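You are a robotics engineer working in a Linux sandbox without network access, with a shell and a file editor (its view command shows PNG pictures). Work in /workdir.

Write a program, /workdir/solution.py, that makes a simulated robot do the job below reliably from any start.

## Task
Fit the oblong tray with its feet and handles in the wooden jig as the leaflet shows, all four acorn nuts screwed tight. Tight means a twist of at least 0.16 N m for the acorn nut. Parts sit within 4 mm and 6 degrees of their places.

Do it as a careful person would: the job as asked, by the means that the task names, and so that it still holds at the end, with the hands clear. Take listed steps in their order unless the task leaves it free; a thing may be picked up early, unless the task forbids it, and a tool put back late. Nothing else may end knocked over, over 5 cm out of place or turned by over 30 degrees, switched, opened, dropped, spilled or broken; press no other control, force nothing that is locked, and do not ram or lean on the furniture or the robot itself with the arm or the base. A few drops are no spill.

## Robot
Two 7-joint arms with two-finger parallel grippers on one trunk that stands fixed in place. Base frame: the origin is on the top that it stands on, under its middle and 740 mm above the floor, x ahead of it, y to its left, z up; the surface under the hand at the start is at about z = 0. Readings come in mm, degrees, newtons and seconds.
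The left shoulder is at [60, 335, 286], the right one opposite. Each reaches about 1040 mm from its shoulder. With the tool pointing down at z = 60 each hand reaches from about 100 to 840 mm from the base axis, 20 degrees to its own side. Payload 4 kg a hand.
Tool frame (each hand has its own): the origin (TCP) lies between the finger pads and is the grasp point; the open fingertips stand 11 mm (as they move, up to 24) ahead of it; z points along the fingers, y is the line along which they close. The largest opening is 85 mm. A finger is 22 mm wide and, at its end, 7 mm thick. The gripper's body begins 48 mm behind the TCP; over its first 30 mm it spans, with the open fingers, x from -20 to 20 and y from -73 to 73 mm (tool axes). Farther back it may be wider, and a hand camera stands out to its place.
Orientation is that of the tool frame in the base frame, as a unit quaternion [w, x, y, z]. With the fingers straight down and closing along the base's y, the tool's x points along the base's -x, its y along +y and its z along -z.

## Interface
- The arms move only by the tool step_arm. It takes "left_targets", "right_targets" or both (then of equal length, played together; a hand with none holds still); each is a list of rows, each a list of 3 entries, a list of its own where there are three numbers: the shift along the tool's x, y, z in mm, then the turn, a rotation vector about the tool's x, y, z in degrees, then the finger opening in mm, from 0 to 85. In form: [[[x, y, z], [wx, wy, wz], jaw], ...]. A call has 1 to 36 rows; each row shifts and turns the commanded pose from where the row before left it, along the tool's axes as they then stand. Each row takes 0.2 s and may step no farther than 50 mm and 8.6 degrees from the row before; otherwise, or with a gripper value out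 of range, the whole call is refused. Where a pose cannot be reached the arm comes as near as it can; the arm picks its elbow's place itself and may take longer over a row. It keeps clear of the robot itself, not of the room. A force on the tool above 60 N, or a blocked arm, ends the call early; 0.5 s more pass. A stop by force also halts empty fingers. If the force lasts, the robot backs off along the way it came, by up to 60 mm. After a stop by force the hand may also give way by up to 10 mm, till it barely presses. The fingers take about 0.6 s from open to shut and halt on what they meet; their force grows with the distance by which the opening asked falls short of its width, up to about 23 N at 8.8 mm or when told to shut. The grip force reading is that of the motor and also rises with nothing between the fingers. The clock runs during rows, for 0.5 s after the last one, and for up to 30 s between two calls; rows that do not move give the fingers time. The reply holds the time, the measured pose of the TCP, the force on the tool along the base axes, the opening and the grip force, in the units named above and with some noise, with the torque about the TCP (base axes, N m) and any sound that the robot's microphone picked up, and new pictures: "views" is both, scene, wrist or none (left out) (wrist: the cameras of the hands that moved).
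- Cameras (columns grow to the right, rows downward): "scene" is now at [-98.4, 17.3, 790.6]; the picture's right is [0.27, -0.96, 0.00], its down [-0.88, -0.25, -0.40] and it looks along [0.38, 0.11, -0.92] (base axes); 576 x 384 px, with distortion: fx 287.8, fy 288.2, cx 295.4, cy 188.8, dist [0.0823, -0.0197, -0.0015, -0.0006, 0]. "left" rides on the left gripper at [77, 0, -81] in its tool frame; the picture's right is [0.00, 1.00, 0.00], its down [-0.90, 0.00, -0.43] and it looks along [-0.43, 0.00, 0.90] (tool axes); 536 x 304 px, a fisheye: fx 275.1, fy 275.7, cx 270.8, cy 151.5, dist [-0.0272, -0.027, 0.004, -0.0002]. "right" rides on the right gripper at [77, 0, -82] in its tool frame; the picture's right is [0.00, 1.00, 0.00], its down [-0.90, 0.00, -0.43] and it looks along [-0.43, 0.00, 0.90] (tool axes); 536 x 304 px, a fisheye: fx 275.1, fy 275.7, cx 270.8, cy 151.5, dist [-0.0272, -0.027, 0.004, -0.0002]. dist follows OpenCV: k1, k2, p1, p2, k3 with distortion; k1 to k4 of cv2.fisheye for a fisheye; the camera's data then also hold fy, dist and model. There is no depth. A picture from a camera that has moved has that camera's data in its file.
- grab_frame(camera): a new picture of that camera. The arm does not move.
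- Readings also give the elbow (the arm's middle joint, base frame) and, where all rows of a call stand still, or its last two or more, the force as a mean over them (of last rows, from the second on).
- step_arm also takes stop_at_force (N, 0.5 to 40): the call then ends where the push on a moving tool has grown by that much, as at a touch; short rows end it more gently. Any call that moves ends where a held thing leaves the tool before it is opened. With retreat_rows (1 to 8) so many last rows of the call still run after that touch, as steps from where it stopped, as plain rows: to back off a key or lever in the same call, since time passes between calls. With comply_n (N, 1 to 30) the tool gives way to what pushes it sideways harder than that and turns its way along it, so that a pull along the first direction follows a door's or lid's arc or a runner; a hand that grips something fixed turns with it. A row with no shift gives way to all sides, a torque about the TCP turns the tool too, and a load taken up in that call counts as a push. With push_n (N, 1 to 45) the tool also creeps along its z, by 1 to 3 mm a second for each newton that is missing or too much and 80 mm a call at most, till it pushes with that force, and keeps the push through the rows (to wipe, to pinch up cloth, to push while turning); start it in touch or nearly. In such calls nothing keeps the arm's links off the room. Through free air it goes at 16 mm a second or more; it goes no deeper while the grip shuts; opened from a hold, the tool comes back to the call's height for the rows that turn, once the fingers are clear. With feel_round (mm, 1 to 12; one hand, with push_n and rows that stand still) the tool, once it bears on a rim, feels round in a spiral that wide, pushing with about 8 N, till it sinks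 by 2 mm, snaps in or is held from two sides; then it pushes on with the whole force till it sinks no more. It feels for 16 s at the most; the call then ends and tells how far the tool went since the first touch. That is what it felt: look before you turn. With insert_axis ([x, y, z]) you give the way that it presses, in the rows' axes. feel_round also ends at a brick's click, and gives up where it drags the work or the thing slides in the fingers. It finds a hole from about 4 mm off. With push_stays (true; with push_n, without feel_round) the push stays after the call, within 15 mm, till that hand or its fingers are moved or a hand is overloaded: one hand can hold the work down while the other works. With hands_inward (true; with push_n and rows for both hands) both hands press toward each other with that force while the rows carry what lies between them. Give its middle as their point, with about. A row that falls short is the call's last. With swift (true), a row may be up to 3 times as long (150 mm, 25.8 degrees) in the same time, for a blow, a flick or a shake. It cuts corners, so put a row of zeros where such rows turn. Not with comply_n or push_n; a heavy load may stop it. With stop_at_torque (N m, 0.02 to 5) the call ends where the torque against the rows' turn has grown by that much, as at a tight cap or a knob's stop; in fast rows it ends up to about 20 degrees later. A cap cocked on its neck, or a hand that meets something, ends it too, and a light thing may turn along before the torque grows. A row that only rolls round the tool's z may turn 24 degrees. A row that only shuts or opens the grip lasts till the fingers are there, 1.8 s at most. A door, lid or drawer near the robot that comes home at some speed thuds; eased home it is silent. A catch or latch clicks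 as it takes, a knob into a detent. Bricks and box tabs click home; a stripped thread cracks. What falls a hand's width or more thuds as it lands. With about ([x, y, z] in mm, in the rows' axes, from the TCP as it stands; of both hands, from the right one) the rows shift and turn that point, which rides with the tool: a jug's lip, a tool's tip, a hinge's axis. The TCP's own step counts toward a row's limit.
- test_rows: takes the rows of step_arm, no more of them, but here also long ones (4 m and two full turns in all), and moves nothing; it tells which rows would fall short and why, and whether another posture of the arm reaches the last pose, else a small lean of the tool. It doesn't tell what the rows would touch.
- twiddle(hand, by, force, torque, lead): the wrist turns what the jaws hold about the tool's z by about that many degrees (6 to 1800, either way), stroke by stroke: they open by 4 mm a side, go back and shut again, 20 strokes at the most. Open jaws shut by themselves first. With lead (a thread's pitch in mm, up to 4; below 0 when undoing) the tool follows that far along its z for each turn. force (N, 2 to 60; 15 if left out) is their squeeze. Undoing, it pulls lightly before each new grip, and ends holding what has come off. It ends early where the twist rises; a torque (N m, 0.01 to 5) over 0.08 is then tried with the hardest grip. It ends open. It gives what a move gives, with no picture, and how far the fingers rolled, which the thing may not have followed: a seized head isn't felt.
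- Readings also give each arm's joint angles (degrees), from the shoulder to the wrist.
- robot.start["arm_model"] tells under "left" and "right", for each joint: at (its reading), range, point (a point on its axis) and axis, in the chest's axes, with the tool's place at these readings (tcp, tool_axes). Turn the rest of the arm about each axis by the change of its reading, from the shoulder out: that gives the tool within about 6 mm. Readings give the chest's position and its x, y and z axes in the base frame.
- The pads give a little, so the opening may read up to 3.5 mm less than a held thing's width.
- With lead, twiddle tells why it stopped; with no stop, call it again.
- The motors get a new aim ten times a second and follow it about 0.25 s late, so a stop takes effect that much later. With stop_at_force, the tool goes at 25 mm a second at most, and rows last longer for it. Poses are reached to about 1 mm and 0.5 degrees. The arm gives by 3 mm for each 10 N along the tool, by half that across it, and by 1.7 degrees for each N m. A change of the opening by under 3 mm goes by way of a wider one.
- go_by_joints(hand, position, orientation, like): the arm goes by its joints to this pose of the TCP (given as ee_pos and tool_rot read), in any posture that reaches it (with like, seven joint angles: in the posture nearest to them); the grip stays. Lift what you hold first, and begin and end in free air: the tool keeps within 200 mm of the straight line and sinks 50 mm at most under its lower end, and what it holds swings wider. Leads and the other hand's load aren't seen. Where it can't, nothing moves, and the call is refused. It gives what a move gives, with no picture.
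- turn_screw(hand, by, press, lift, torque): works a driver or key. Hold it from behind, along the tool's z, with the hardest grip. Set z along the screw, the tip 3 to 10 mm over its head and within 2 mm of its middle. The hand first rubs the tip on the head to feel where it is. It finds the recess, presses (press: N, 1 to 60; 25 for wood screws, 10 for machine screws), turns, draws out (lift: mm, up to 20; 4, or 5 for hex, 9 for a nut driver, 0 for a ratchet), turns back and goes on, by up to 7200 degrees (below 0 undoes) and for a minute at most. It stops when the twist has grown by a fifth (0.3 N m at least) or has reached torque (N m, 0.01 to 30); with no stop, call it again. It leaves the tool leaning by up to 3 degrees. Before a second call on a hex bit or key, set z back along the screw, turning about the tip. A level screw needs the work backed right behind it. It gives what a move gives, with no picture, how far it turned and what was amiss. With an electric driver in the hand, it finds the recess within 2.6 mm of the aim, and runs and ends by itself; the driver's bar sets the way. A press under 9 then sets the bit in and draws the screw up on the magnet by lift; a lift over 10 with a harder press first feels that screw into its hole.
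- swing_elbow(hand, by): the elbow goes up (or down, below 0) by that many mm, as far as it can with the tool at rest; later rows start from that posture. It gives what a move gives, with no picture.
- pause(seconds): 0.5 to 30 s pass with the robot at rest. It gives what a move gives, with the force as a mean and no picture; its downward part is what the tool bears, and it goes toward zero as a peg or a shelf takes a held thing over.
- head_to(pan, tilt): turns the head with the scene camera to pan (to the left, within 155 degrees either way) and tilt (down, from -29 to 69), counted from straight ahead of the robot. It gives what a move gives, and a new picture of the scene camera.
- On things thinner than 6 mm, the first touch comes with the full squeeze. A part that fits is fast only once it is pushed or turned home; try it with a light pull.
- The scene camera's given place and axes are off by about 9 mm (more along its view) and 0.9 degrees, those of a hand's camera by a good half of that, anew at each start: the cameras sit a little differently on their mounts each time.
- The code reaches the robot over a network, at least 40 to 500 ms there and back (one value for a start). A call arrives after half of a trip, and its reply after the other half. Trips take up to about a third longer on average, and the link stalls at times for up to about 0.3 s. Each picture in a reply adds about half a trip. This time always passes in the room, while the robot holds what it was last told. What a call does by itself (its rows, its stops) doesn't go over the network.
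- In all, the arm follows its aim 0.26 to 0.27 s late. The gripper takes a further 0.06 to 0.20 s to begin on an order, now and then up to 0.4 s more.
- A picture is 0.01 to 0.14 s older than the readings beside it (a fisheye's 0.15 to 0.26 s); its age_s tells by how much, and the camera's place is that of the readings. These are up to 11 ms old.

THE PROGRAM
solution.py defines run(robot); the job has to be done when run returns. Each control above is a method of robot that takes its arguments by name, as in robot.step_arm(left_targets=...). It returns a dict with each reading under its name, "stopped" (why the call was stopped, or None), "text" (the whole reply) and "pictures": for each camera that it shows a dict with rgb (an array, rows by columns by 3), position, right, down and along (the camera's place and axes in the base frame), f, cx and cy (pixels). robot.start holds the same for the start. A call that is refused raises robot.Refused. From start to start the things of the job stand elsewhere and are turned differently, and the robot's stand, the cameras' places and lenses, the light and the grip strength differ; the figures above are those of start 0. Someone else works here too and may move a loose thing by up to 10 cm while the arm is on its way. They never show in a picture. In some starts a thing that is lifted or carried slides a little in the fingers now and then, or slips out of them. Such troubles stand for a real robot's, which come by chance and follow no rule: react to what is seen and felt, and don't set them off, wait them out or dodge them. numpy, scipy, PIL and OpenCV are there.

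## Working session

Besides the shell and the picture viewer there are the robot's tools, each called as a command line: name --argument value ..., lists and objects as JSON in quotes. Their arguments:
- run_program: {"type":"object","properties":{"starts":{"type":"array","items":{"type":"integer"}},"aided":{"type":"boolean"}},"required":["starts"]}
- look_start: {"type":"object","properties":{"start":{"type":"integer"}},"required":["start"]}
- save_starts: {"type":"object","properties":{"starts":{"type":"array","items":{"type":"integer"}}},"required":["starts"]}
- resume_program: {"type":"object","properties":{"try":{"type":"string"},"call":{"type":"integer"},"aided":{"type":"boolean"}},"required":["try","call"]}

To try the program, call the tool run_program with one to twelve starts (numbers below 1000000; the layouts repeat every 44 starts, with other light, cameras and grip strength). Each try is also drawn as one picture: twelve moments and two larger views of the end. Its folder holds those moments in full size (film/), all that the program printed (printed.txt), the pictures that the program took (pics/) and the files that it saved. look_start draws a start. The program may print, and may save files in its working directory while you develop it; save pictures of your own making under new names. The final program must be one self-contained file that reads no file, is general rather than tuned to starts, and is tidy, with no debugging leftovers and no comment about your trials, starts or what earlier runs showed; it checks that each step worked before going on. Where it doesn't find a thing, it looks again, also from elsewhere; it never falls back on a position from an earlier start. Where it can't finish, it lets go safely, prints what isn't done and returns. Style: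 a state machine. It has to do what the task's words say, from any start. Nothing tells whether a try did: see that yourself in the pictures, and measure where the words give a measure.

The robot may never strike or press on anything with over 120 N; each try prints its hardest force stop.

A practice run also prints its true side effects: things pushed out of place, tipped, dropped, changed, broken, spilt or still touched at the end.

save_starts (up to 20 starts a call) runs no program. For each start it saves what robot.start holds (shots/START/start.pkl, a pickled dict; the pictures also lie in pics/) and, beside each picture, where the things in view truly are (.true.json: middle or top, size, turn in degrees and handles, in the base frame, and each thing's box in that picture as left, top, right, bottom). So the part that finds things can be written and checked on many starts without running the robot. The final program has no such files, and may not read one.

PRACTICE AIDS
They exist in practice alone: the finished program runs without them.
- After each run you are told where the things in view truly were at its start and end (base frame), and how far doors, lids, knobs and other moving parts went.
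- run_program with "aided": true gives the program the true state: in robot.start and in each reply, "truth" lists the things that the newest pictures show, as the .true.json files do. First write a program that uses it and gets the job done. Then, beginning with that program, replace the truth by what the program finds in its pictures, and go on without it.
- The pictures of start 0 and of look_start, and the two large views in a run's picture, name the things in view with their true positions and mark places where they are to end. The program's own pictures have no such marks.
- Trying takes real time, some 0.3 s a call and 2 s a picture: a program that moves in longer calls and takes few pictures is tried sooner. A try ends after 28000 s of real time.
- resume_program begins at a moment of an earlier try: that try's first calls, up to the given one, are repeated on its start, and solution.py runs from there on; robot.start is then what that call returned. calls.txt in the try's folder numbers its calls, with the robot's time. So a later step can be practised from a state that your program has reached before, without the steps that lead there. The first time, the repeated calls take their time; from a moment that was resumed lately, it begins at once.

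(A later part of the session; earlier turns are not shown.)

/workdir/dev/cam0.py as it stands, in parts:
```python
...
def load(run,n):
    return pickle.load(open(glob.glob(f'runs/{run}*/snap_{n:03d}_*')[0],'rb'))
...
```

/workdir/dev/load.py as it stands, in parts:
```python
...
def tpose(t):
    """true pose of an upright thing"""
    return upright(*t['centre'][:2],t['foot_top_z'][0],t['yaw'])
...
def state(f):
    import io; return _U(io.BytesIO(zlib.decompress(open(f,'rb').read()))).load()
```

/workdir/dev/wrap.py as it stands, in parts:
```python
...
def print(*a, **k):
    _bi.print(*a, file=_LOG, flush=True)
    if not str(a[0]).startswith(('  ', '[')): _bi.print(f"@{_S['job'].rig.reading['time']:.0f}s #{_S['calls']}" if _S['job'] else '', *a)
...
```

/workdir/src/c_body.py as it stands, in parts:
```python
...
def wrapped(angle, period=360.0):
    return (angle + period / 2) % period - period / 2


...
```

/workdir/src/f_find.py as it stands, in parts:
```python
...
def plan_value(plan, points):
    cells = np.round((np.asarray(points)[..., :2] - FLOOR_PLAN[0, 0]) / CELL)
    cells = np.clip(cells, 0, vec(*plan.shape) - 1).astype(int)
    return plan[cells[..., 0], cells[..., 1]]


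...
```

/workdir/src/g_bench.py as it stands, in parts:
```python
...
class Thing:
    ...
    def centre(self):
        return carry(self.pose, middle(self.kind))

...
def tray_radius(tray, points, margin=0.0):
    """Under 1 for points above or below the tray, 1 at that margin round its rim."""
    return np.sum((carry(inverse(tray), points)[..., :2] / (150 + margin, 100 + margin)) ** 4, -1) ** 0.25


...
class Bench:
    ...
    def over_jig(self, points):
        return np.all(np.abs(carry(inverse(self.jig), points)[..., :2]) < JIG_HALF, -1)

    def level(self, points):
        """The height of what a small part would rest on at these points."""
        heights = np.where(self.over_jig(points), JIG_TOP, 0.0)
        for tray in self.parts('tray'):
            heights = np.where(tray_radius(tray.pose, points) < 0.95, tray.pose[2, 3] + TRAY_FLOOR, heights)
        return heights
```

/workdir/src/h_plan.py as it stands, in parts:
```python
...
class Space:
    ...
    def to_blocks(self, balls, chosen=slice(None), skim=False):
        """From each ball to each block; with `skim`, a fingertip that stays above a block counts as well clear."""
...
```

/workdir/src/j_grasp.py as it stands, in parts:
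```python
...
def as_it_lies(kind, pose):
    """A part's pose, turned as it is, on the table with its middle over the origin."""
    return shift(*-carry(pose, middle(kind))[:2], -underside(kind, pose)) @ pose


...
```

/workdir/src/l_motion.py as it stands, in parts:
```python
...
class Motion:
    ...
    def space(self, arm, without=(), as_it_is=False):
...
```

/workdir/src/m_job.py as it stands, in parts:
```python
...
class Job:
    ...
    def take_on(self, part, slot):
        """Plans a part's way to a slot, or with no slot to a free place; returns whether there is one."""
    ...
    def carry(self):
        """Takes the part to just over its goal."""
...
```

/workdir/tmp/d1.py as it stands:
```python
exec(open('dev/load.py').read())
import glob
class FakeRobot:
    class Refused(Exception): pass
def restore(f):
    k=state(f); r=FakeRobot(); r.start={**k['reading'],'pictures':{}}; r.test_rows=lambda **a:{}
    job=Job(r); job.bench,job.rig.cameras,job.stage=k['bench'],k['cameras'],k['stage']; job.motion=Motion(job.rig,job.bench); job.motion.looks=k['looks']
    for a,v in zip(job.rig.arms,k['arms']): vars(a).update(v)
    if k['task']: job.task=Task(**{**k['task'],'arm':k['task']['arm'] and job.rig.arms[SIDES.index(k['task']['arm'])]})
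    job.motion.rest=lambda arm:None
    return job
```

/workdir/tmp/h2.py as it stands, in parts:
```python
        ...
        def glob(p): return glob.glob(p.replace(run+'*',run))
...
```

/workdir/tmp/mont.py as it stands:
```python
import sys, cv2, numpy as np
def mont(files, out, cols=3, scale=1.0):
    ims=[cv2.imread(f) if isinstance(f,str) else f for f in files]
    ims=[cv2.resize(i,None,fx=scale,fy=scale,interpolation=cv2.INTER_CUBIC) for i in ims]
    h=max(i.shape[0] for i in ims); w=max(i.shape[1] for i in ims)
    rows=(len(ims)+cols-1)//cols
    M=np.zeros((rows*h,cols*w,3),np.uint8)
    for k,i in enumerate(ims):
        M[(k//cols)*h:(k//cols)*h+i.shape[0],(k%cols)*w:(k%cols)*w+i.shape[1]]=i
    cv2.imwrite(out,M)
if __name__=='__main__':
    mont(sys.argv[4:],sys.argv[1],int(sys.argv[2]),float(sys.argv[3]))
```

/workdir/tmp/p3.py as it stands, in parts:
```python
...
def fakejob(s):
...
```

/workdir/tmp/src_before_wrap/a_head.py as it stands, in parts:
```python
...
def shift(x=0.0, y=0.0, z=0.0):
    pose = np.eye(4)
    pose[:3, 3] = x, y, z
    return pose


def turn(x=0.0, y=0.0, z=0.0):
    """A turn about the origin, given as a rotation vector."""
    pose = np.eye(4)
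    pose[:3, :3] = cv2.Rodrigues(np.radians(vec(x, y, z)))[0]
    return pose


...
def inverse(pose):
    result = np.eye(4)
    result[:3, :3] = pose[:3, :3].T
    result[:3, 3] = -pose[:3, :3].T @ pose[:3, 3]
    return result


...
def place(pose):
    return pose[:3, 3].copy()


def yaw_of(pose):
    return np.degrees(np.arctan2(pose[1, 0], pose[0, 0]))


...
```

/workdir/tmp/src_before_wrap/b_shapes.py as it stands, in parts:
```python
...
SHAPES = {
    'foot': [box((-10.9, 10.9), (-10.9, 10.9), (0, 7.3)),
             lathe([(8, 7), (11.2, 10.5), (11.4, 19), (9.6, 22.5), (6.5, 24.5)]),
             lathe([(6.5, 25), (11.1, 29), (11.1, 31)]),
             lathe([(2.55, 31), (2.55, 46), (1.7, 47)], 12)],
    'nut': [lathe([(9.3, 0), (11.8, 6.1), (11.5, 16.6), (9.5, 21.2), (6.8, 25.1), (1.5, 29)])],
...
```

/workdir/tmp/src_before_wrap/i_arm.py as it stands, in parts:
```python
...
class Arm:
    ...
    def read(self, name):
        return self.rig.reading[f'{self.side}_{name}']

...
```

```bash
cd /workdir && ls runs/032_start29/film runs/032_start29/pics | head -100 | tr '\n' ' '; cat dev/load.py; cat tmp/looks.py
```

```text
runs/032_start29/film: 00_0s.png 01_22s.png 02_45s.png 03_85s.png 04_114s.png 05_148s.png 06_186s.png 07_233s.png 08_290s.png 09_398s.png 10_495s.png 11_585s.png  runs/032_start29/pics: 000_left.json 000_left.png 000_right.json 000_right.png 000_scene.json 000_scene.png 007_scene.json 007_scene.png 009_scene.json 009_scene.png 014_left.json 014_left.png 019_left.json 019_left.png 025_left.json 025_left.png 030_left.json 030_left.png 034_left.json 034_left.png 039_left.json 039_left.png 045_left.json 045_left.png 051_left.json 051_left.png 058_right.json 058_right.png 062_right.json 062_right.png 068_right.json 068_right.png 073_right.json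 073_right.png 077_right.json 077_right.png 082_right.json 082_right.png 087_right.json 087_right.png 093_right.json 093_right.png 101_left.json 101_left.png 106_left.json 106_left.png 111_left.json 111_left.png 118_right.json 118_right.png 124_right.json 124_right.png 131_right.json 131_right.png 136_right.json 136_right.png 148_right.json 148_right.png 154_right.json 154_right.png 160_right.json 160_right.png 170_right.json 170_right.png 175_right.json 175_right.png 180_right.json 180_right.png 185_right.json 185_right.png 189_right.json 189_right.png 193_right.json 193_right.png 199_right.json 199_right.png 205_right.json 205_right.png 211_right.json 211_right.png 222_right.json 222_right.png 227_right.json 227_right.png 234_right.json import glob as _g, sys as _s, pickle, json, time
_s.path.insert(0,'/workdir/tmp')
from mont import mont
for _f in sorted(_g.glob('/workdir/src/[a-z]_*.py')): exec(compile(open(_f).read(),_f,'exec'))
np.set_printoptions(precision=2,suppress=True,linewidth=200)
def start(s): return pickle.load(open(f'/workdir/shots/{s}/start.pkl','rb'))
def snap(r,n):
    d=pickle.load(open(_g.glob(f'/workdir/runs/{r:03d}*/snap_{n:03d}_*')[0],'rb')); return d
def truth(s):
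    out=[]
    for c in('scene','left','right'):
        for t in json.load(open(f'/workdir/shots/{s}/pics/000_{c}.true.json'))['things']:
            if not any(t['name']==o['name'] and np.allclose(t['centre'],o['centre'],atol=3) for o in out): out.append(t)
    return out
def tool_of(r,side):
    q=r[side+'_tool_rot']; T=shift(*r[side+'_ee_pos']); T[:3,:3]=Rotation.from_quat([*q[1:],q[0]]).as_matrix(); return T
MOUNT0={'left':vec(3.54,-12.16,-10.15,-0.49,-0.5,0.04),'right':vec(-0.75,-0.72,0.02,-0.27,0,-0.26),'scene':vec(1.96,-0.7,8,-0.26,0.17,0.1)}
_cams={}
def cams(s):
    if s not in _cams:
        st=start(s); _cams[s]={c:Camera(table_colour(st['pictures'][c]),MOUNT0[c].copy() if s==0 else np.zeros(6)) for c in('scene','left','right')}
    return _cams[s]
def mkview(pic,r,name,cam):
    B=[TRUNK]; blocks=[]
    for side in SIDES:
        T=tool_of(r,side); w=min(85,max(0,r[side+'_gripper_width']))
        if side==name: blocks=[carry(T,b) for b in finger_blocks(w)]
        else: B.append(carry_balls(T,hand_balls(round(w))))
        B.append(link_balls(side,vec(*r[side+'_elbow']),wrist_of(T)))
    return View(pic,cam,np.vstack(B),blocks)
def startview(s,name):
    st=start(s); return mkview(st['pictures'][name],st,name,cams(s)[name])
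def snapview(r,n):
    d=snap(r,n); p=d['pic']
    name='scene' if p['model']!='fisheye' else min(SIDES,key=lambda s:np.linalg.norm(vec(*d['last'][s+'_ee_pos'])-p['position']))
    v=mkview(p,d['last'],name,cams(0)[name]); v.tool=tool_of(d['last'],name) if name!='scene' else None; v.truth=d.get('truth'); v.last=d['last']
    return v
def draw(view,items,k=2,crop=None,reach=1.5):
    im=cv2.resize((255*np.clip(view.picture['rgb']/255.,0,1)**0.75).astype(np.uint8)[...,::-1],None,fx=k,fy=k,interpolation=cv2.INTER_CUBIC)
    for kind,pose in items:
        P,_=edge_points(kind,pose,view.lens)
        for u in view.lens.project(carry(pose,P)): cv2.circle(im,tuple(np.round((u+.5)*k-.5).astype(int)),1 if k>3 else 0,(255,0,0),-1)
        if reach:
            for u in Edges(view,kind,pose,reach).pixels: cv2.circle(im,tuple(np.round((u+.5)*k-.5).astype(int)),1 if k>3 else 0,(0,255,0),-1)
    if crop:
        c=view.lens.project(carry(items[0][1],middle(items[0][0])))*k
        im=cv2.getRectSubPix(im,crop,(float(round(c[0])),float(round(c[1]))))
    return im
def tpose(t):
    """true pose of an upright thing"""
    return upright(*t['centre'][:2],t['foot_top_z'][0],t['yaw'])
KIND={'tray foot':'foot','oblong tray':'tray','tray handle':'handle','acorn nut':'nut','leaflet':'leaflet'}
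def ps(P): return f"{place(P).round(2)} yaw {yaw_of(P):.2f} tilt {tilt_of(P):.2f}"
def home(side): return shift(300, 305 * OUTWARD[side], 830) @ turn(y=-35) @ turn(z=180) @ DOWN @ shift(z=HAND)
def parked(side):
    T=home(side); return np.vstack([carry_balls(T,hand_balls(40)),link_balls(side,posture(side,T)[1],wrist_of(T))])
def truebench(s,L=None):
    L=L or pickle.load(open('/workdir/dev/layouts.pkl','rb')); l=L[s]; T=truth(s)
    tray=[tpose(t) for t in T if 'oblong' in t['name']][0]
    lf=[tpose(t) for t in T if 'leaflet' in t['name']][0]
    jig=l.get('cjig')
    if jig is None: jig=shift(*(place(tray)-place(l['tray']))*(0.8,0.8,0))@l['jig']
    b=Bench(l['top'],jig,lf,l.get('cwall',l['wall']@shift(y=10)))
    b.loose=[Thing(KIND[t['name']],tpose(t),1.0,True) for t in T if KIND.get(t['name']) in SEAT_HEIGHT]; b.slots=slots_of(jig)
    return b
import zlib
def look(run,n,final_mount=True):
    D=sorted(_g.glob(f'/workdir/runs/{run}*'),key=len)[0]; d=pickle.loads(zlib.decompress(open(f'{D}/look_{n:03d}.pkl','rb').read()))
    d['pic']['rgb']=cv2.imdecode(d['pic']['rgb'],1); mount=d['mount']
    if final_mount and not mount.any():
        st=sorted(_g.glob(f'{D}/state_*'))
        if st: mount=state(st[0])['cameras'][d['name']].mount
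    v=mkview(d['pic'],d['last'],d['name'],Camera(d['wood'],mount)); v.d=d; v.truth=d['truth']; v.number=n
    if d['name']!='scene': v.tool=tool_of(d['last'],d['name'])
    if d['bench']:
        B=d['bench']; v.bench=Bench(B['top'].astype(float),B['jig'],B['leaflet'],B['wall'],[Thing(*p) for p in B['loose']],slots_of(B['jig']))
        for s,f in zip(v.bench.slots,B['filled']): s.filled=f
        v.bench.untouched=B.get('untouched',False)
    return v
class _U(pickle.Unpickler):
    def persistent_load(self,n): return globals()[n]
def state(f):
    import io; return _U(io.BytesIO(zlib.decompress(open(f,'rb').read()))).load()
exec(open('dev/load.py').read())
import sys
cols=int(sys.argv[1]); sc=float(sys.argv[2]); ims=[]
for a in sys.argv[3:]:
    r,n=a.split(':')
    for k in n.split(','):
        for j in (range(int(k.split('-')[0]),int(k.split('-')[1])+1) if '-' in k else [int(k)]):
            v=look(r,j); im=(255*(v.picture['rgb'][...,::-1]/255.)**0.8).astype(np.uint8).copy(); cv2.putText(im,f"{r} L{j} {v.d['state']} {v.d['name']}",(5,15),0,0.5,(0,255,0)); ims.append(im)
mont(ims,'tmp/m.png',cols,sc)
```

```bash
cd /workdir && python3 tmp/looks.py 2 1.5 032_start29:62,63,68,69
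```

```text
(no output)
```

View /workdir/tmp/m.png

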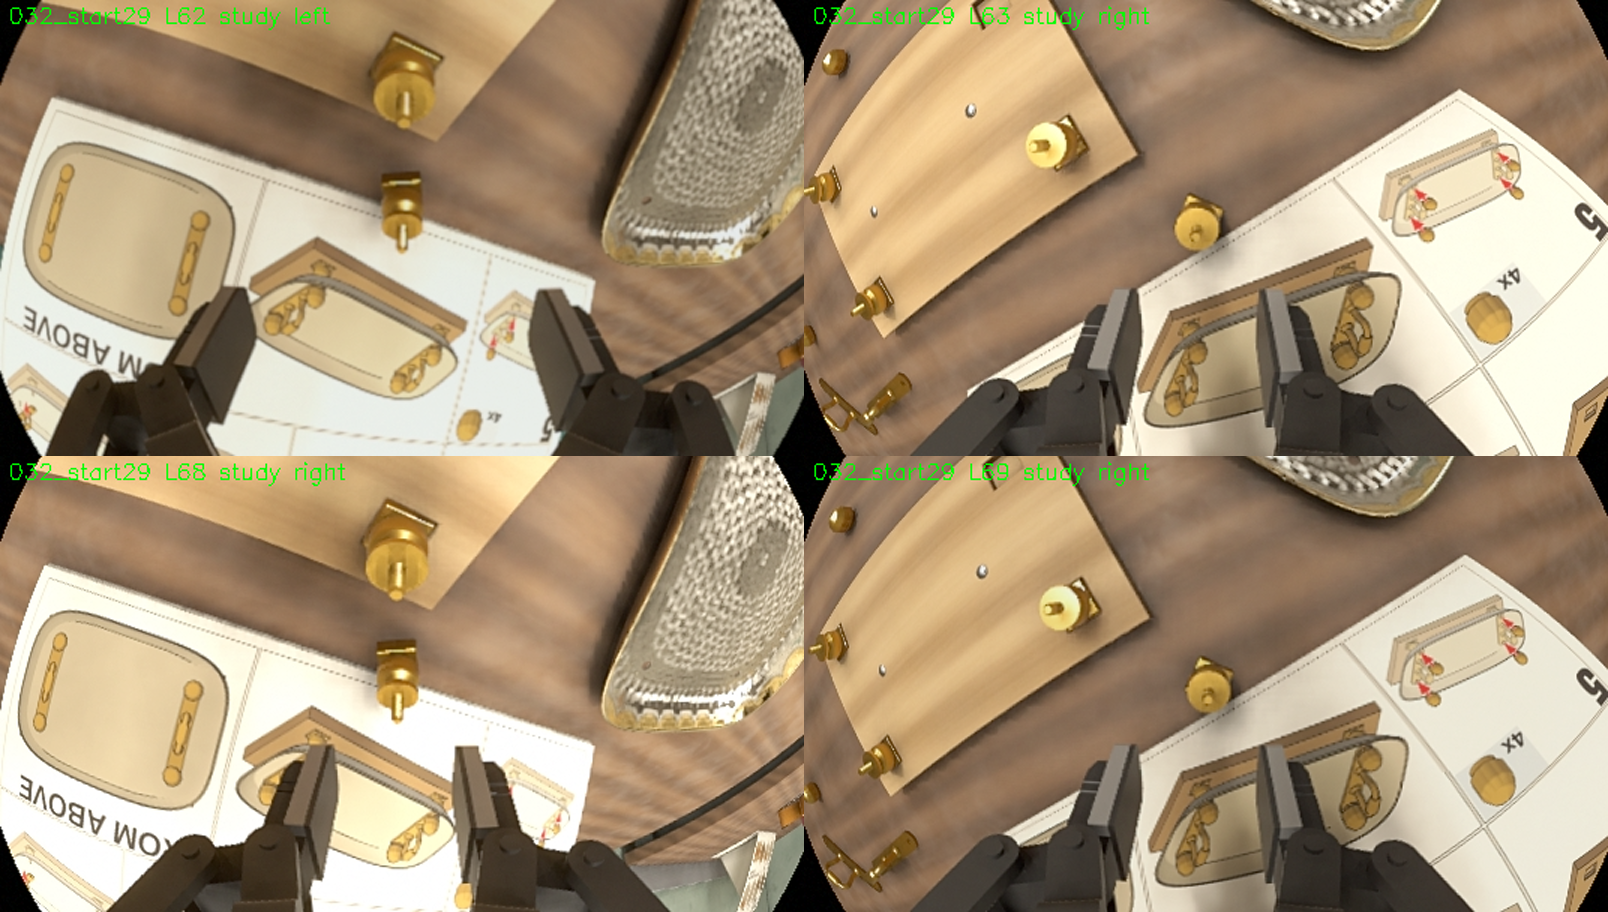

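```bash
cd /workdir && cat > tmp/d6.py <<'E'
exec(open('dev/load.py').read())
import glob
for D in sorted(glob.glob('runs/03[012]_*')):
    st=sorted(glob.glob(D+'/state_*choose*'))
    if not st: continue
    k=state(st[0]); b=k['bench']
    tl=None
    for f in sorted(glob.glob(D+'/look_*'))[:20]:
        d=pickle.loads(zlib.decompress(open(f,'rb').read()))
        for t in d['truth'] or []:
            if 'leaflet' in t['name']: tl=t
        if tl: break
    if tl:
        T=tpose(tl); print(D, 'err in leaflet frame', carry(inverse(T),place(b.leaflet)).round(1), round(wrapped(yaw_of(b.leaflet)-yaw_of(T)),1), ' jig in leaflet frame', carry(inverse(b.leaflet),place(b.jig)).round(0), round(wrapped(yaw_of(b.jig)-yaw_of(b.leaflet),180)))
E
python3 tmp/d6.py; for d in runs/032_*; do echo $d; awk '/^\[[0-9]+s/{t=$1; s=$4} /^[a-z]/{print "  ",t,s,$0} /examine/{print "      ",$0}' $d/log.txt | cut -c1-170 | grep -A2 -E "slip|left the|lost|missed|stopped" | head -24; done
```

```text
runs/030_start12 err in leaflet frame [1.4 4.9 0. ] 0.0  jig in leaflet frame [ -46. -329.    0.] 1
runs/030_start15 err in leaflet frame [-1.4  5.4  0. ] 0.5  jig in leaflet frame [  29. -334.    0.] 1
runs/031_start13 err in leaflet frame [-0.4  1.   0. ] 0.1  jig in leaflet frame [ 116. -268.    0.] 2
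runs/031_start14 err in leaflet frame [-0.9  1.6  0. ] -0.5  jig in leaflet frame [-104. -273.    0.] -8
runs/031_start16 err in leaflet frame [0.8 3.3 0. ] 0.0  jig in leaflet frame [ 108. -226.    0.] 6
runs/031_start17 err in leaflet frame [-1.1  1.9  0. ] -0.3  jig in leaflet frame [  19. -308.    0.] -4
runs/031_start18 err in leaflet frame [-1.4  1.8  0. ] -0.3  jig in leaflet frame [-120. -303.    0.] -1
runs/031_start19 err in leaflet frame [-0.1  1.8  0. ] 0.3  jig in leaflet frame [  62. -313.    0.] 1
runs/031_start20 err in leaflet frame [0.5 2.  0. ] 0.3  jig in leaflet frame [ -66. -320.    0.] 1
runs/031_start21 err in leaflet frame [-0.4  2.4  0. ] 0.3  jig in leaflet frame [  43. -264.    0.] -1
runs/031_start22 err in leaflet frame [-0.6  3.4  0. ] -0.1  jig in leaflet frame [ -39. -310.    0.] -5
runs/031_start23 err in leaflet frame [-0.4  1.1  0. ] 0.6  jig in leaflet frame [  88. -326.    0.] -1
runs/031_start24 err in leaflet frame [-2.2  4.5  0. ] 0.4  jig in leaflet frame [   7. -330.    0.] -2
runs/031_start25 err in leaflet frame [-1.7  4.   0. ] 0.6  jig in leaflet frame [  -6. -313.    0.] -7
runs/032_start26 err in leaflet frame [1.  1.5 0. ] 0.1  jig in leaflet frame [ -28. -326.    0.] -3
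runs/032_start27 err in leaflet frame [-1.2  4.3  0. ] 0.4  jig in leaflet frame [  30. -328.    0.] 3
runs/032_start28 err in leaflet frame [0.9 2.6 0. ] 0.1  jig in leaflet frame [  39. -324.    0.] -1
runs/032_start29 err in leaflet frame [1.1 3.4 0. ] -0.4  jig in leaflet frame [ 113. -250.    0.] -3
runs/032_start44 err in leaflet frame [-0.8  5.9  0. ] 0.5  jig in leaflet frame [  72. -347.    0.] -2
runs/032_start45 err in leaflet frame [-1.1  4.8  0. ] -0.1  jig in leaflet frame [  42. -330.    0.] 2
runs/032_start46 err in leaflet frame [-1.7  6.2  0. ] 0.6  jig in leaflet frame [  -3. -321.    0.] -3
runs/032_start47 err in leaflet frame [-0.8  3.2  0. ] -0.3  jig in leaflet frame [  41. -349.    0.] -1
runs/032_start48 err in leaflet frame [-0.4  3.1  0. ] 0.3  jig in leaflet frame [  13. -323.    0.] 4
runs/032_start49 err in leaflet frame [-0.3  2.8  0. ] 0.4  jig in leaflet frame [  53. -308.    0.] -6
runs/032_start50 err in leaflet frame [0.7 2.4 0. ] 0.1  jig in leaflet frame [ 126. -313.    0.] 5
runs/032_start51 err in leaflet frame [-1.2  2.3  0. ] -0.1  jig in leaflet frame [ -21. -329.    0.] 3
runs/032_start26
runs/032_start27
   [224s carry the foot has slipped out of the fingers
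             examine L[23, 24] at [277. 253.  42.] -> NONE
             examine L[23, 24, 25] at [277. 253.  42.] -> NONE
--
   [989s seat the nut has slipped out of the fingers
   [1543s choose the tray is fitted and its four nuts are tight
runs/032_start28
   [498s carry the handle has slipped out of the fingers
             examine L[53, 54] at [438. -66.  70.] -> NONE
             examine L[53, 54, 55] at [438. -66.  70.] -> NONE
--
   [930s grasp the fingers have missed the nut
             examine L[81, 82] at [ 360. -357.   14.] -> NONE
             examine L[81, 82, 83] at [ 360. -357.   14.] -> NONE
runs/032_start29
   [196s carry the foot has slipped out of the fingers
             examine L[27, 28] at [443.  90.  24.] -> NONE
             examine L[27, 28, 29] at [443.  90.  24.] -> NONE
--
   [286s seat the foot has slipped out of the fingers
             examine L[40, 41] at [705. -33.  42.] -> NONE
             examine L[40, 41, 42] at [705. -33.  42.] -> NONE
runs/032_start44
runs/032_start45
   [284s carry the foot has slipped out of the fingers
             examine L[34, 35] at [232.  16.  24.] -> NONE
             examine L[34, 35, 36] at [232.  16.  24.] -> NONE
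--
   [504s carry the handle has slipped out of the fingers
             examine L[57, 58] at [479. 159.  24.] -> NONE
             examine L[57, 58, 59] at [479. 159.  24.] -> NONE
runs/032_start46
runs/032_start47
runs/032_start48
   [545s grasp the fingers have missed the nut
             examine L[66, 67] at [305. 119.  14.] -> NONE
             examine L[66, 67, 68] at [305. 119.  14.] -> NONE
runs/032_start49
runs/032_start50
   [1014s carry the nut has slipped out of the fingers
             examine L[87, 88] at [330.  93.  60.] -> NONE
             examine L[87, 88, 89] at [330.  93.  60.] -> NONE
--
   [1080s carry the nut has slipped out of the fingers
             examine L[95, 96] at [ 212. -181.   14.] -> NONE
             examine L[95, 96, 97] at [ 212. -181.   14.] -> NONE
runs/032_start51
   [349s carry the handle has slipped out of the fingers
             examine L[43, 44] at [ 247. -131.   24.] -> NONE
             examine L[43, 44, 45] at [ 247. -131.   24.] -> NONE
```

```bash
cd /workdir && cat tmp/p3.py; cat src/i_arm.py
```

```text
exec(open('tmp/d1.py').read())
import os,time,sys
L=pickle.load(open('/workdir/dev/layouts.pkl','rb'))
def fakejob(s):
    b=truebench(s,L); r=FakeRobot(); rd={'time':0}
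    for side in SIDES:
        T=home(side); j,e=posture(side,T); q=Rotation.from_matrix(T[:3,:3]).as_quat()
        rd.update({f'{side}_ee_pos':place(T),f'{side}_tool_rot':[q[3],*q[:3]],f'{side}_gripper_width':40,f'{side}_joint angles':j,f'{side}_elbow':e})
    r.start={**rd,'pictures':{}}; r.test_rows=lambda **a:{}; r.swing_elbow=lambda **a:{}
    job=Job(r); job.bench=b; job.motion=Motion(job.rig,b); job.motion.rest=lambda arm:None
    for p in b.loose: p.quality=1
    return job
if __name__=='__main__' and len(sys.argv)>1:
  for s in range(30):
    job=fakejob(s); b=job.bench; b.loose=[p for p in b.loose if p.kind!='foot']
    for sl in b.slots[:4]: sl.filled=True
    way=job.in_the_way(); b.loose=[p for p in b.loose if p not in way]
    part=b.parts('tray')[0]; slot=b.slots[4]; t0=time.time()
    ok=job.take_on(part,slot); o=f"{s} inway {len(way)} {ok} {time.time()-t0:.1f}s tray {place(part.pose)[:2].round()} jig {place(b.jig)[:2].round()} "
    if ok:
        t=job.task.transfer; arm=job.task.arm
        pick=part.pose@t.grasp; Ld=Load('tray',inverse(t.grasp),3); j=posture(arm.side,pick)[0]
        way,_=next(job.motion.space(arm,[part]).ways(j,shift(z=12)@pick,shift(z=25)@t.goal@t.grasp,3,Ld),([],0))
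        o+=f"{arm.side} cost {t.cost:.1f} skew {t.skew:.1f} rows {len(way)} top {max([(w@Ld.pose)[2,3] for w in way],default=0):.0f} yaw {yaw_of(part.pose):.0f}->{yaw_of(t.goal):.0f}"
    else:
        ok=job.take_on(part,None); o+=f"aside {ok} {ok and ps(job.task.transfer.goal)}"
    print(o,flush=True)


# ---------------------------------------------------------------- moving the arms

class Mishap(Exception):
    """A step that didn't work out; its text says why."""


class NoWay(Mishap):
    """An arm can't get somewhere; it hasn't set out."""


def line(start, end, step, turn_step=7.6):
    """Poses on the straight way to the end, at most `step` and `turn_step` apart."""
    distance, angle = gap(start, end)
    count = int(np.ceil(max(distance / step, angle / turn_step, 1e-3)))
    twist = twist_between(start, end)
    return [nudged(start, twist * (n + 1) / count) for n in range(count)]


def rows_of(start, poses, jaws):
    rows = []
    for before, after, jaw in zip([start, *poses], poses, jaws):
        twist = twist_between(np.eye(4), inverse(before) @ after).round(4)
        rows.append([twist[:3].tolist(), twist[3:].tolist(), float(jaw)])
    return rows


class Arm:
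    """One arm: `aim` is where it settles for what it was last told, `load` the part in its fingers."""

    def __init__(self, rig, side):
        self.rig, self.side = rig, side
        self.aim, self.jaw, self.load = self.tool, min(self.width, OPEN), None
        self.samples = 0
        self.home = shift(300, 305 * OUTWARD[side], 830) @ turn(y=-35) @ turn(z=180) @ DOWN @ shift(z=HAND)

    def read(self, name):
        return self.rig.reading[f'{self.side}_{name}']

    @property
    def tool(self):
        w, *xyz = self.read('tool_rot')
        pose = shift(*self.read('ee_pos'))
        pose[:3, :3] = Rotation.from_quat([*xyz, w]).as_matrix()
        return pose

    @property
    def width(self):
        return float(np.clip(self.read('gripper_width'), 0, OPEN))

    @property
    def joints(self):
        return vec(*self.read('joint angles'))

    @property
    def resting(self):
        return gap(self.aim, self.home)[0] < 30

    @property
    def holding(self):
        return self.load is not None and self.width > max(0.35 * self.load.width, self.load.width - 12)

    def links(self):
        return link_balls(self.side, vec(*self.read('elbow')), wrist_of(self.tool))

    def resume(self):
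        """Takes up the measured pose as the aim, after a call that didn't end where it was told."""
        self.aim, self.samples = self.tool, 0

    def play(self, poses, jaws=None, **options):
        """Runs through the poses, a row each; returns why it stopped early, or None."""
        jaws = [self.jaw] * len(poses) if jaws is None else jaws
        for first in range(0, len(poses), 36):
            chunk = poses[first:first + 36]
            rows = rows_of(self.aim, chunk, jaws[first:])
            reply = self.rig.call('step_arm', **{f'{self.side}_targets': rows}, **options)
            distance, angle = gap(self.aim, chunk[-1])
            self.aim, self.jaw = chunk[-1], rows[-1][2]
            short = any('out of reach' in key for key in reply)
            if reply['stopped'] or short or 'push_n' in options:
                self.resume()
                if self.load and not self.holding:
                    raise Mishap(f'the {self.load.kind} has slipped out of the fingers')
                return reply['stopped'] or ('out of reach' if short else None)
            if 'stop_at_torque' in options:
                return None
            self.samples = 1 if distance > 45 or angle > 15 else min(self.samples + 1, 3)
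        self.aim = nudged(self.aim, twist_between(self.aim, self.tool) / self.samples)
        return None

    def glide(self, end, step=20.0, **options):
        return self.play(line(self.aim, end, step, min(7.6, step / 2)), **options)

    def move(self, end, step=20.0, **options):
        """A glide that has to get to its end."""
        stop = self.glide(end, step, **options)
        if stop:
            raise Mishap(f'the {self.side} arm was stopped: {stop}')

    def grip(self, jaw):
        self.rig.call('step_arm', **{f'{self.side}_targets': rows_of(self.aim, [self.aim], [jaw])})
        self.jaw = jaw

    def manages(self, poses):
        """Whether the robot itself expects to follow these poses."""
        poses = poses[::-1][::(len(poses) - 1) // 36 + 1][::-1]
        reply = self.rig.call('test_rows', **{f'{self.side}_targets': rows_of(self.aim, poses, [self.jaw] * 36)})
        return not any('fall short' in key for key in reply)

    def raise_elbow(self):
        """Brings the elbow back to the top of its swing, where the plans expect it."""
        best = posture(self.side, self.tool)[1]
        if np.linalg.norm(best - self.read('elbow')) > 60:
            self.rig.call('swing_elbow', hand=self.side, by=float(best[2] - self.read('elbow')[2]))

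    def unwind(self):
        """From any posture in free air: up, and by the joints to the resting place."""
        stance = stance_of(self.side, self.tool)
        self.glide(tools_at(self.side, np.array([[*stance[:2], max(stance[2], 380), *stance[3:]]]))[0], 35)
        x, y, z, w = Rotation.from_matrix(self.home[:3, :3]).as_quat().tolist()
        self.rig.call('go_by_joints', hand=self.side, position=place(self.home).tolist(), orientation=[w, x, y, z],
                      like=posture(self.side, self.home)[0].tolist())
        self.resume()


class Rig:
    """The link to the robot: its latest readings, its arms and its cameras."""

    def __init__(self, robot):
        self.robot, self.reading = robot, dict(robot.start)
        self.arms = [Arm(self, side) for side in SIDES]
        self.cameras = {name: Camera(table_colour(picture)) for name, picture in robot.start['pictures'].items()}

    def call(self, control, **arguments):
        try:
            reply = getattr(self.robot, control)(**arguments)
        except self.robot.Refused as refusal:
            raise Mishap(f'{control} was refused: {refusal}') from refusal
        self.reading.update(reply)
        return reply

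    def other(self, arm):
        return self.arms[arm is self.arms[0]]

    def view_of(self, name, picture):
        balls, blocks = [TRUNK], []
        for arm in self.arms:
            balls.append(arm.links())
            if arm.side == name:
                blocks = [carry(arm.tool, corners) for corners in finger_blocks(arm.width)]
            else:
                balls.append(carry_balls(arm.tool, hand_balls(round(arm.width))))
        return View(picture, self.cameras[name], np.vstack(balls), blocks)

    def look(self, name):
        """A new view from that camera, once the arms have come to rest."""
        self.call('pause', seconds=0.7)
        return self.view_of(name, self.call('grab_frame', camera=name)['pictures'][name])
```

```bash
cd /workdir && cat > tmp/p5.py <<'E'
import sys
_a=sys.argv[1:]; sys.argv=sys.argv[:1]
exec(open('tmp/p3.py').read())
rng=np.random.default_rng(int(_a[0])); N=int(_a[1])
def lying(kind):
    if kind=='handle': P=turn(y=rng.choice([-1,1])*95)
    else: P=turn(x=90)
    return as_it_lies(kind,turn(z=rng.uniform(0,360))@P)
bad=0;res=[]
for n in range(N):
    s=int(rng.integers(30)); job=fakejob(s); b=job.bench
    kind=['foot','handle','nut'][n%3]; k={'foot':3,'handle':6,'nut':10}[kind]
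    for sl in b.slots[:k]: sl.filled=sl.tight=True
    order=['foot','tray','handle','nut']; b.loose=[p for p in b.loose if order.index(p.kind)>order.index(kind)]
    job.stage=kind
    while True:
        xy=carry(b.jig,(rng.uniform(-260,260),rng.uniform(-210,210),0)); fallen=rng.random()<0.6
        P=shift(*xy)@(lying(kind) if fallen else turn(z=rng.uniform(0,360)))
        pts=carry(P,np.vstack(SHAPES[kind]))
        lv=b.level(pts)
        if lv.min()!=lv.max(): continue
        if lv.max()>40 and tray_radius(b.jig,pts).max()>0.88: continue
        if kind!='foot' and lv.max()<40 and tray_radius(b.jig,pts,0).min()<(1 if kind=='handle' else 0.9): continue
        if b.over_jig(pts).any() and lv.max()==0: continue
        P=shift(z=lv.max())@P; pts=pts+(0,0,lv.max())
        sp=job.motion.space(job.rig.arms[0]); b.doubt=-13; sp=job.motion.space(job.rig.arms[0]); b.doubt=0
        d=sp.to_blocks(np.c_[pts,np.zeros(len(pts))]).min(0)
        sel=(sp.frames[:,2,3]>0)&~((np.abs(sp.halves[:,0]-135)<.1))&~((np.abs(sp.halves[:,0]-120)<.1))
        if (d[sel]<=0).any() or plan_value(b.top,xy[:2])<20: continue
        break
    part=Thing(kind,P,1,True); b.loose.append(part); slot=b.slots[k]; t0=time.time()
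    how='none'
    for b.doubt in (0,-8):
        if not part.astray and job.take_on(part,slot): how=f'slot{b.doubt}'
        elif job.take_on(part,None): how=f'free{b.doubt}'
        else: continue
        break
    L_=carry(inverse(b.leaflet),part.centre)
    print(s,kind,'fallen' if fallen else 'stand ',how,'jig',carry(inverse(b.jig),part.centre).round(0),'leaflet',L_.round(0),'base',part.centre.round(0),f'{time.time()-t0:.1f}s',flush=True)
    if how=='none': res.append((s,kind,P))
pickle.dump(res,open(f'tmp/p5_{_a[0]}.pkl','wb'))
E
(timeout 550 python3 tmp/p5.py 1 240 > tmp/p5_1.txt 2>&1 &) ; timeout 550 python3 tmp/p5.py 2 240 > tmp/p5_2.txt 2>&1; sleep 5; cat tmp/p5_[12].txt | awk '{print $2,$3,$4}' | sort | uniq -c; grep -h none tmp/p5_[12].txt
```

```text
      2 foot fallen free-8
     72 foot fallen free0
     12 foot fallen none
     12 foot stand free0
      2 foot stand none
      1 foot stand slot-8
     59 foot stand slot0
      1 handle fallen free-8
     66 handle fallen free0
     29 handle fallen none
      6 handle stand free0
      7 handle stand none
      1 handle stand slot-8
     50 handle stand slot0
     76 nut fallen free0
     18 nut fallen none
      3 nut stand free0
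     63 nut stand slot0
23 nut fallen none jig [ 95. 121.  12.] leaflet [  -5. -443.   12.] base [646.  90.  12.] 1.0s
7 foot fallen none jig [ 169. -141.   11.] leaflet [-199. -193.   11.] base [ 770. -122.   11.] 0.2s
2 nut fallen none jig [-41.  69.  58.] leaflet [  33. -396.   58.] base [302.  13.  58.] 1.1s
25 handle fallen none jig [151. 109.   8.] leaflet [-162. -404.    8.] base [746. 130.   8.] 0.2s
3 foot fallen none jig [78. 45. 29.] leaflet [ -42. -387.   29.] base [288. 130.  29.] 0.5s
14 handle fallen none jig [ 175. -187.    8.] leaflet [-249.  -61.    8.] base [514. 173.   8.] 0.2s
1 nut fallen none jig [ 192. -127.   12.] leaflet [-162. -207.   12.] base [ 797. -107.   12.] 0.3s
17 handle fallen none jig [-149. -136.    8.] leaflet [ 174. -187.    8.] base [ 410. -199.    8.] 0.2s
25 foot fallen none jig [-178. -126.   11.] leaflet [ 195. -213.   11.] base [412. -97.  11.] 0.7s
27 handle stand  none jig [  7. 122.  24.] leaflet [  30. -444.   24.] base [210. 158.  24.] 0.2s
20 handle stand  none jig [153. -76.  24.] leaflet [  84. -401.   24.] base [403.  55.  24.] 0.2s
25 handle fallen none jig [170. 126.   8.] leaflet [-182. -419.    8.] base [765. 147.   8.] 0.2s
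17 handle fallen none jig [ 49. 134.   8.] leaflet [ -48. -437.    8.] base [144.   6.   8.] 0.2s
3 handle fallen none jig [184. 152.   8.] leaflet [-151. -491.    8.] base [181. 237.   8.] 0.2s
16 foot fallen none jig [ 237. -128.   11.] leaflet [-142. -121.   11.] base [507. 338.  11.] 0.7s
26 handle fallen none jig [60.  5. 54.] leaflet [ -86. -324.   54.] base [377. 109.  54.] 0.2s
13 nut fallen none jig [ -71. -116.   12.] leaflet [ 183. -151.   12.] base [530. -93.  12.] 0.9s
5 handle fallen none jig [-198. -196.    8.] leaflet [-160. -476.    8.] base [745. 163.   8.] 0.2s
6 nut fallen none jig [ -40. -124.   12.] leaflet [ 157. -189.   12.] base [499. 160.  12.] 0.6s
22 nut fallen none jig [165. -93.  12.] leaflet [-199. -197.   12.] base [375. 219.  12.] 0.9s
6 foot fallen none jig [170.  57.  14.] leaflet [ -39. -385.   14.] base [321. 372.  14.] 0.8s
1 handle fallen none jig [221. 130.   8.] leaflet [-177. -465.    8.] base [821. 151.   8.] 0.2s
1 handle fallen none jig [254. -70.   8.] leaflet [-221. -268.    8.] base [858. -48.   8.] 0.2s
12 handle fallen none jig [-97. 143.   8.] leaflet [  52. -467.    8.] base [186. -95.   8.] 0.2s
21 foot fallen none jig [ 74. -46.  29.] leaflet [ 126. -308.   29.] base [466.  15.  29.] 0.5s
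22 handle fallen none jig [  83. -141.    8.] leaflet [-114. -156.    8.] base [423. 138.   8.] 0.2s
4 nut fallen none jig [ 115. -114.   12.] leaflet [ 135. -426.   12.] base [437.  85.  12.] 0.6s
27 foot fallen none jig [-199. -111.   11.] leaflet [ 221. -198.   11.] base [445. -45.  11.] 0.5s
27 handle fallen none jig [ 138. -205.    8.] leaflet [-121. -125.    8.] base [536. 293.   8.] 0.2s
16 nut fallen none jig [142.  93.  12.] leaflet [ -27. -333.   12.] base [285. 246.  12.] 0.6s
22 handle fallen none jig [236. 159.   8.] leaflet [-290. -443.    8.] base [123. 288.   8.] 0.2s
6 handle stand  none jig [-124. -205.   24.] leaflet [ 235. -103.   24.] base [578.  75.  24.] 0.3s
12 nut fallen none jig [ 76. -71.  58.] leaflet [-124. -256.   58.] base [400.  78.  58.] 0.6s
0 nut fallen none jig [168.  24.  12.] leaflet [ -95. -357.   12.] base [357. 218.  12.] 1.1s
7 handle fallen none jig [  91. -142.    8.] leaflet [-120. -186.    8.] base [ 691. -124.    8.] 0.2s
8 handle fallen none jig [-256.  203.    8.] leaflet [-295. -127.    8.] base [ 848. -182.    8.] 0.2s
27 handle stand  none jig [-198. -200.   24.] leaflet [ 214. -109.   24.] base [535. -43.  24.] 0.3s
22 nut fallen none jig [-70.  10.  58.] leaflet [  26. -318.   58.] base [274. -16.  58.] 0.7s
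1 nut fallen none jig [212.  72.  12.] leaflet [-170. -407.   12.] base [812.  93.  12.] 0.2s
11 foot fallen none jig [-121. -101.   11.] leaflet [ 131. -248.   11.] base [ 430. -126.   11.] 0.4s
4 nut fallen none jig [-180.  -28.   12.] leaflet [-166. -363.   12.] base [732.   1.  12.] 0.6s
14 handle fallen none jig [ 19. 209.   8.] leaflet [-166. -478.    8.] base [115.  26.   8.] 0.2s
16 nut fallen none jig [-88. 103.  12.] leaflet [ 203. -321.   12.] base [272.  15.  12.] 0.8s
6 nut fallen none jig [171. -54.  12.] leaflet [ -48. -275.   12.] base [432. 372.  12.] 0.9s
23 handle fallen none jig [232. -82.   8.] leaflet [-140. -239.    8.] base [ 781. -114.    8.] 0.2s
27 handle fallen none jig [250.  61.   8.] leaflet [-216. -398.    8.] base [269. 401.   8.] 0.2s
1 handle fallen none jig [253. -87.   8.] leaflet [-220. -251.    8.] base [857. -65.   8.] 0.1s
18 handle fallen none jig [  88. -142.    8.] leaflet [-207. -157.    8.] base [472. 237.   8.] 0.3s
20 handle fallen none jig [-180.   -2.    8.] leaflet [-248. -326.    8.] base [734. -26.   8.] 0.2s
27 handle fallen none jig [-12. 136.   8.] leaflet [  50. -457.    8.] base [196. 139.   8.] 0.2s
7 handle fallen none jig [181. 176.   8.] leaflet [-190. -510.    8.] base [778. 195.   8.] 0.2s
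29 foot stand  none jig [210. -20.  24.] leaflet [ -88. -215.   23.] base [802.  -3.  24.] 0.4s
8 handle fallen none jig [  37. -151.    8.] leaflet [   7. -473.    8.] base [558. 174.   8.] 0.2s
26 nut fallen none jig [ -78. -111.   12.] leaflet [  59. -216.   12.] base [492. -30.  12.] 1.0s
14 foot fallen none jig [-81.  34.  29.] leaflet [ -36. -323.   29.] base [288. -78.  29.] 0.6s
26 nut fallen none jig [-166.   98.   12.] leaflet [ 135. -429.   12.] base [ 283. -118.   12.] 0.8s
2 handle fallen none jig [-183.  -45.    8.] leaflet [ 183. -291.    8.] base [ 411. -133.    8.] 0.2s
29 nut fallen none jig [221. -19.  12.] leaflet [-100. -215.   12.] base [813.  -2.  12.] 0.3s
4 foot fallen none jig [-109.   22.   29.] leaflet [ -99. -307.   29.] base [661. -50.  29.] 1.0s
14 handle fallen none jig [-212.  182.    8.] leaflet [  67. -492.    8.] base [ 137. -206.    8.] 0.2s
25 foot fallen none jig [ -32. -101.   11.] leaflet [  47. -220.   11.] base [558. -75.  11.] 0.8s
5 foot fallen none jig [-148.  -26.   11.] leaflet [ -88. -314.   11.] base [690.  -5.  11.] 0.6s
11 handle stand  none jig [ -1. 147.  24.] leaflet [   5. -493.   24.] base [552. 121.  24.] 0.2s
29 handle stand  none jig [223. -90.  24.] leaflet [ -98. -145.   24.] base [815. -72.  24.] 0.2s
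26 handle stand  none jig [ -20. -149.   24.] leaflet [   3. -175.   24.] base [531.  28.  24.] 0.3s
14 foot stand  none jig [-115. -197.   24.] leaflet [  39. -102.   24.] base [ 518. -117.   24.] 1.7s
8 handle fallen none jig [-251.  118.    8.] leaflet [-288. -211.    8.] base [844. -98.   8.] 0.2s
0 handle fallen none jig [-111. -147.    8.] leaflet [ 191. -195.    8.] base [529. -61.   8.] 0.2s
```

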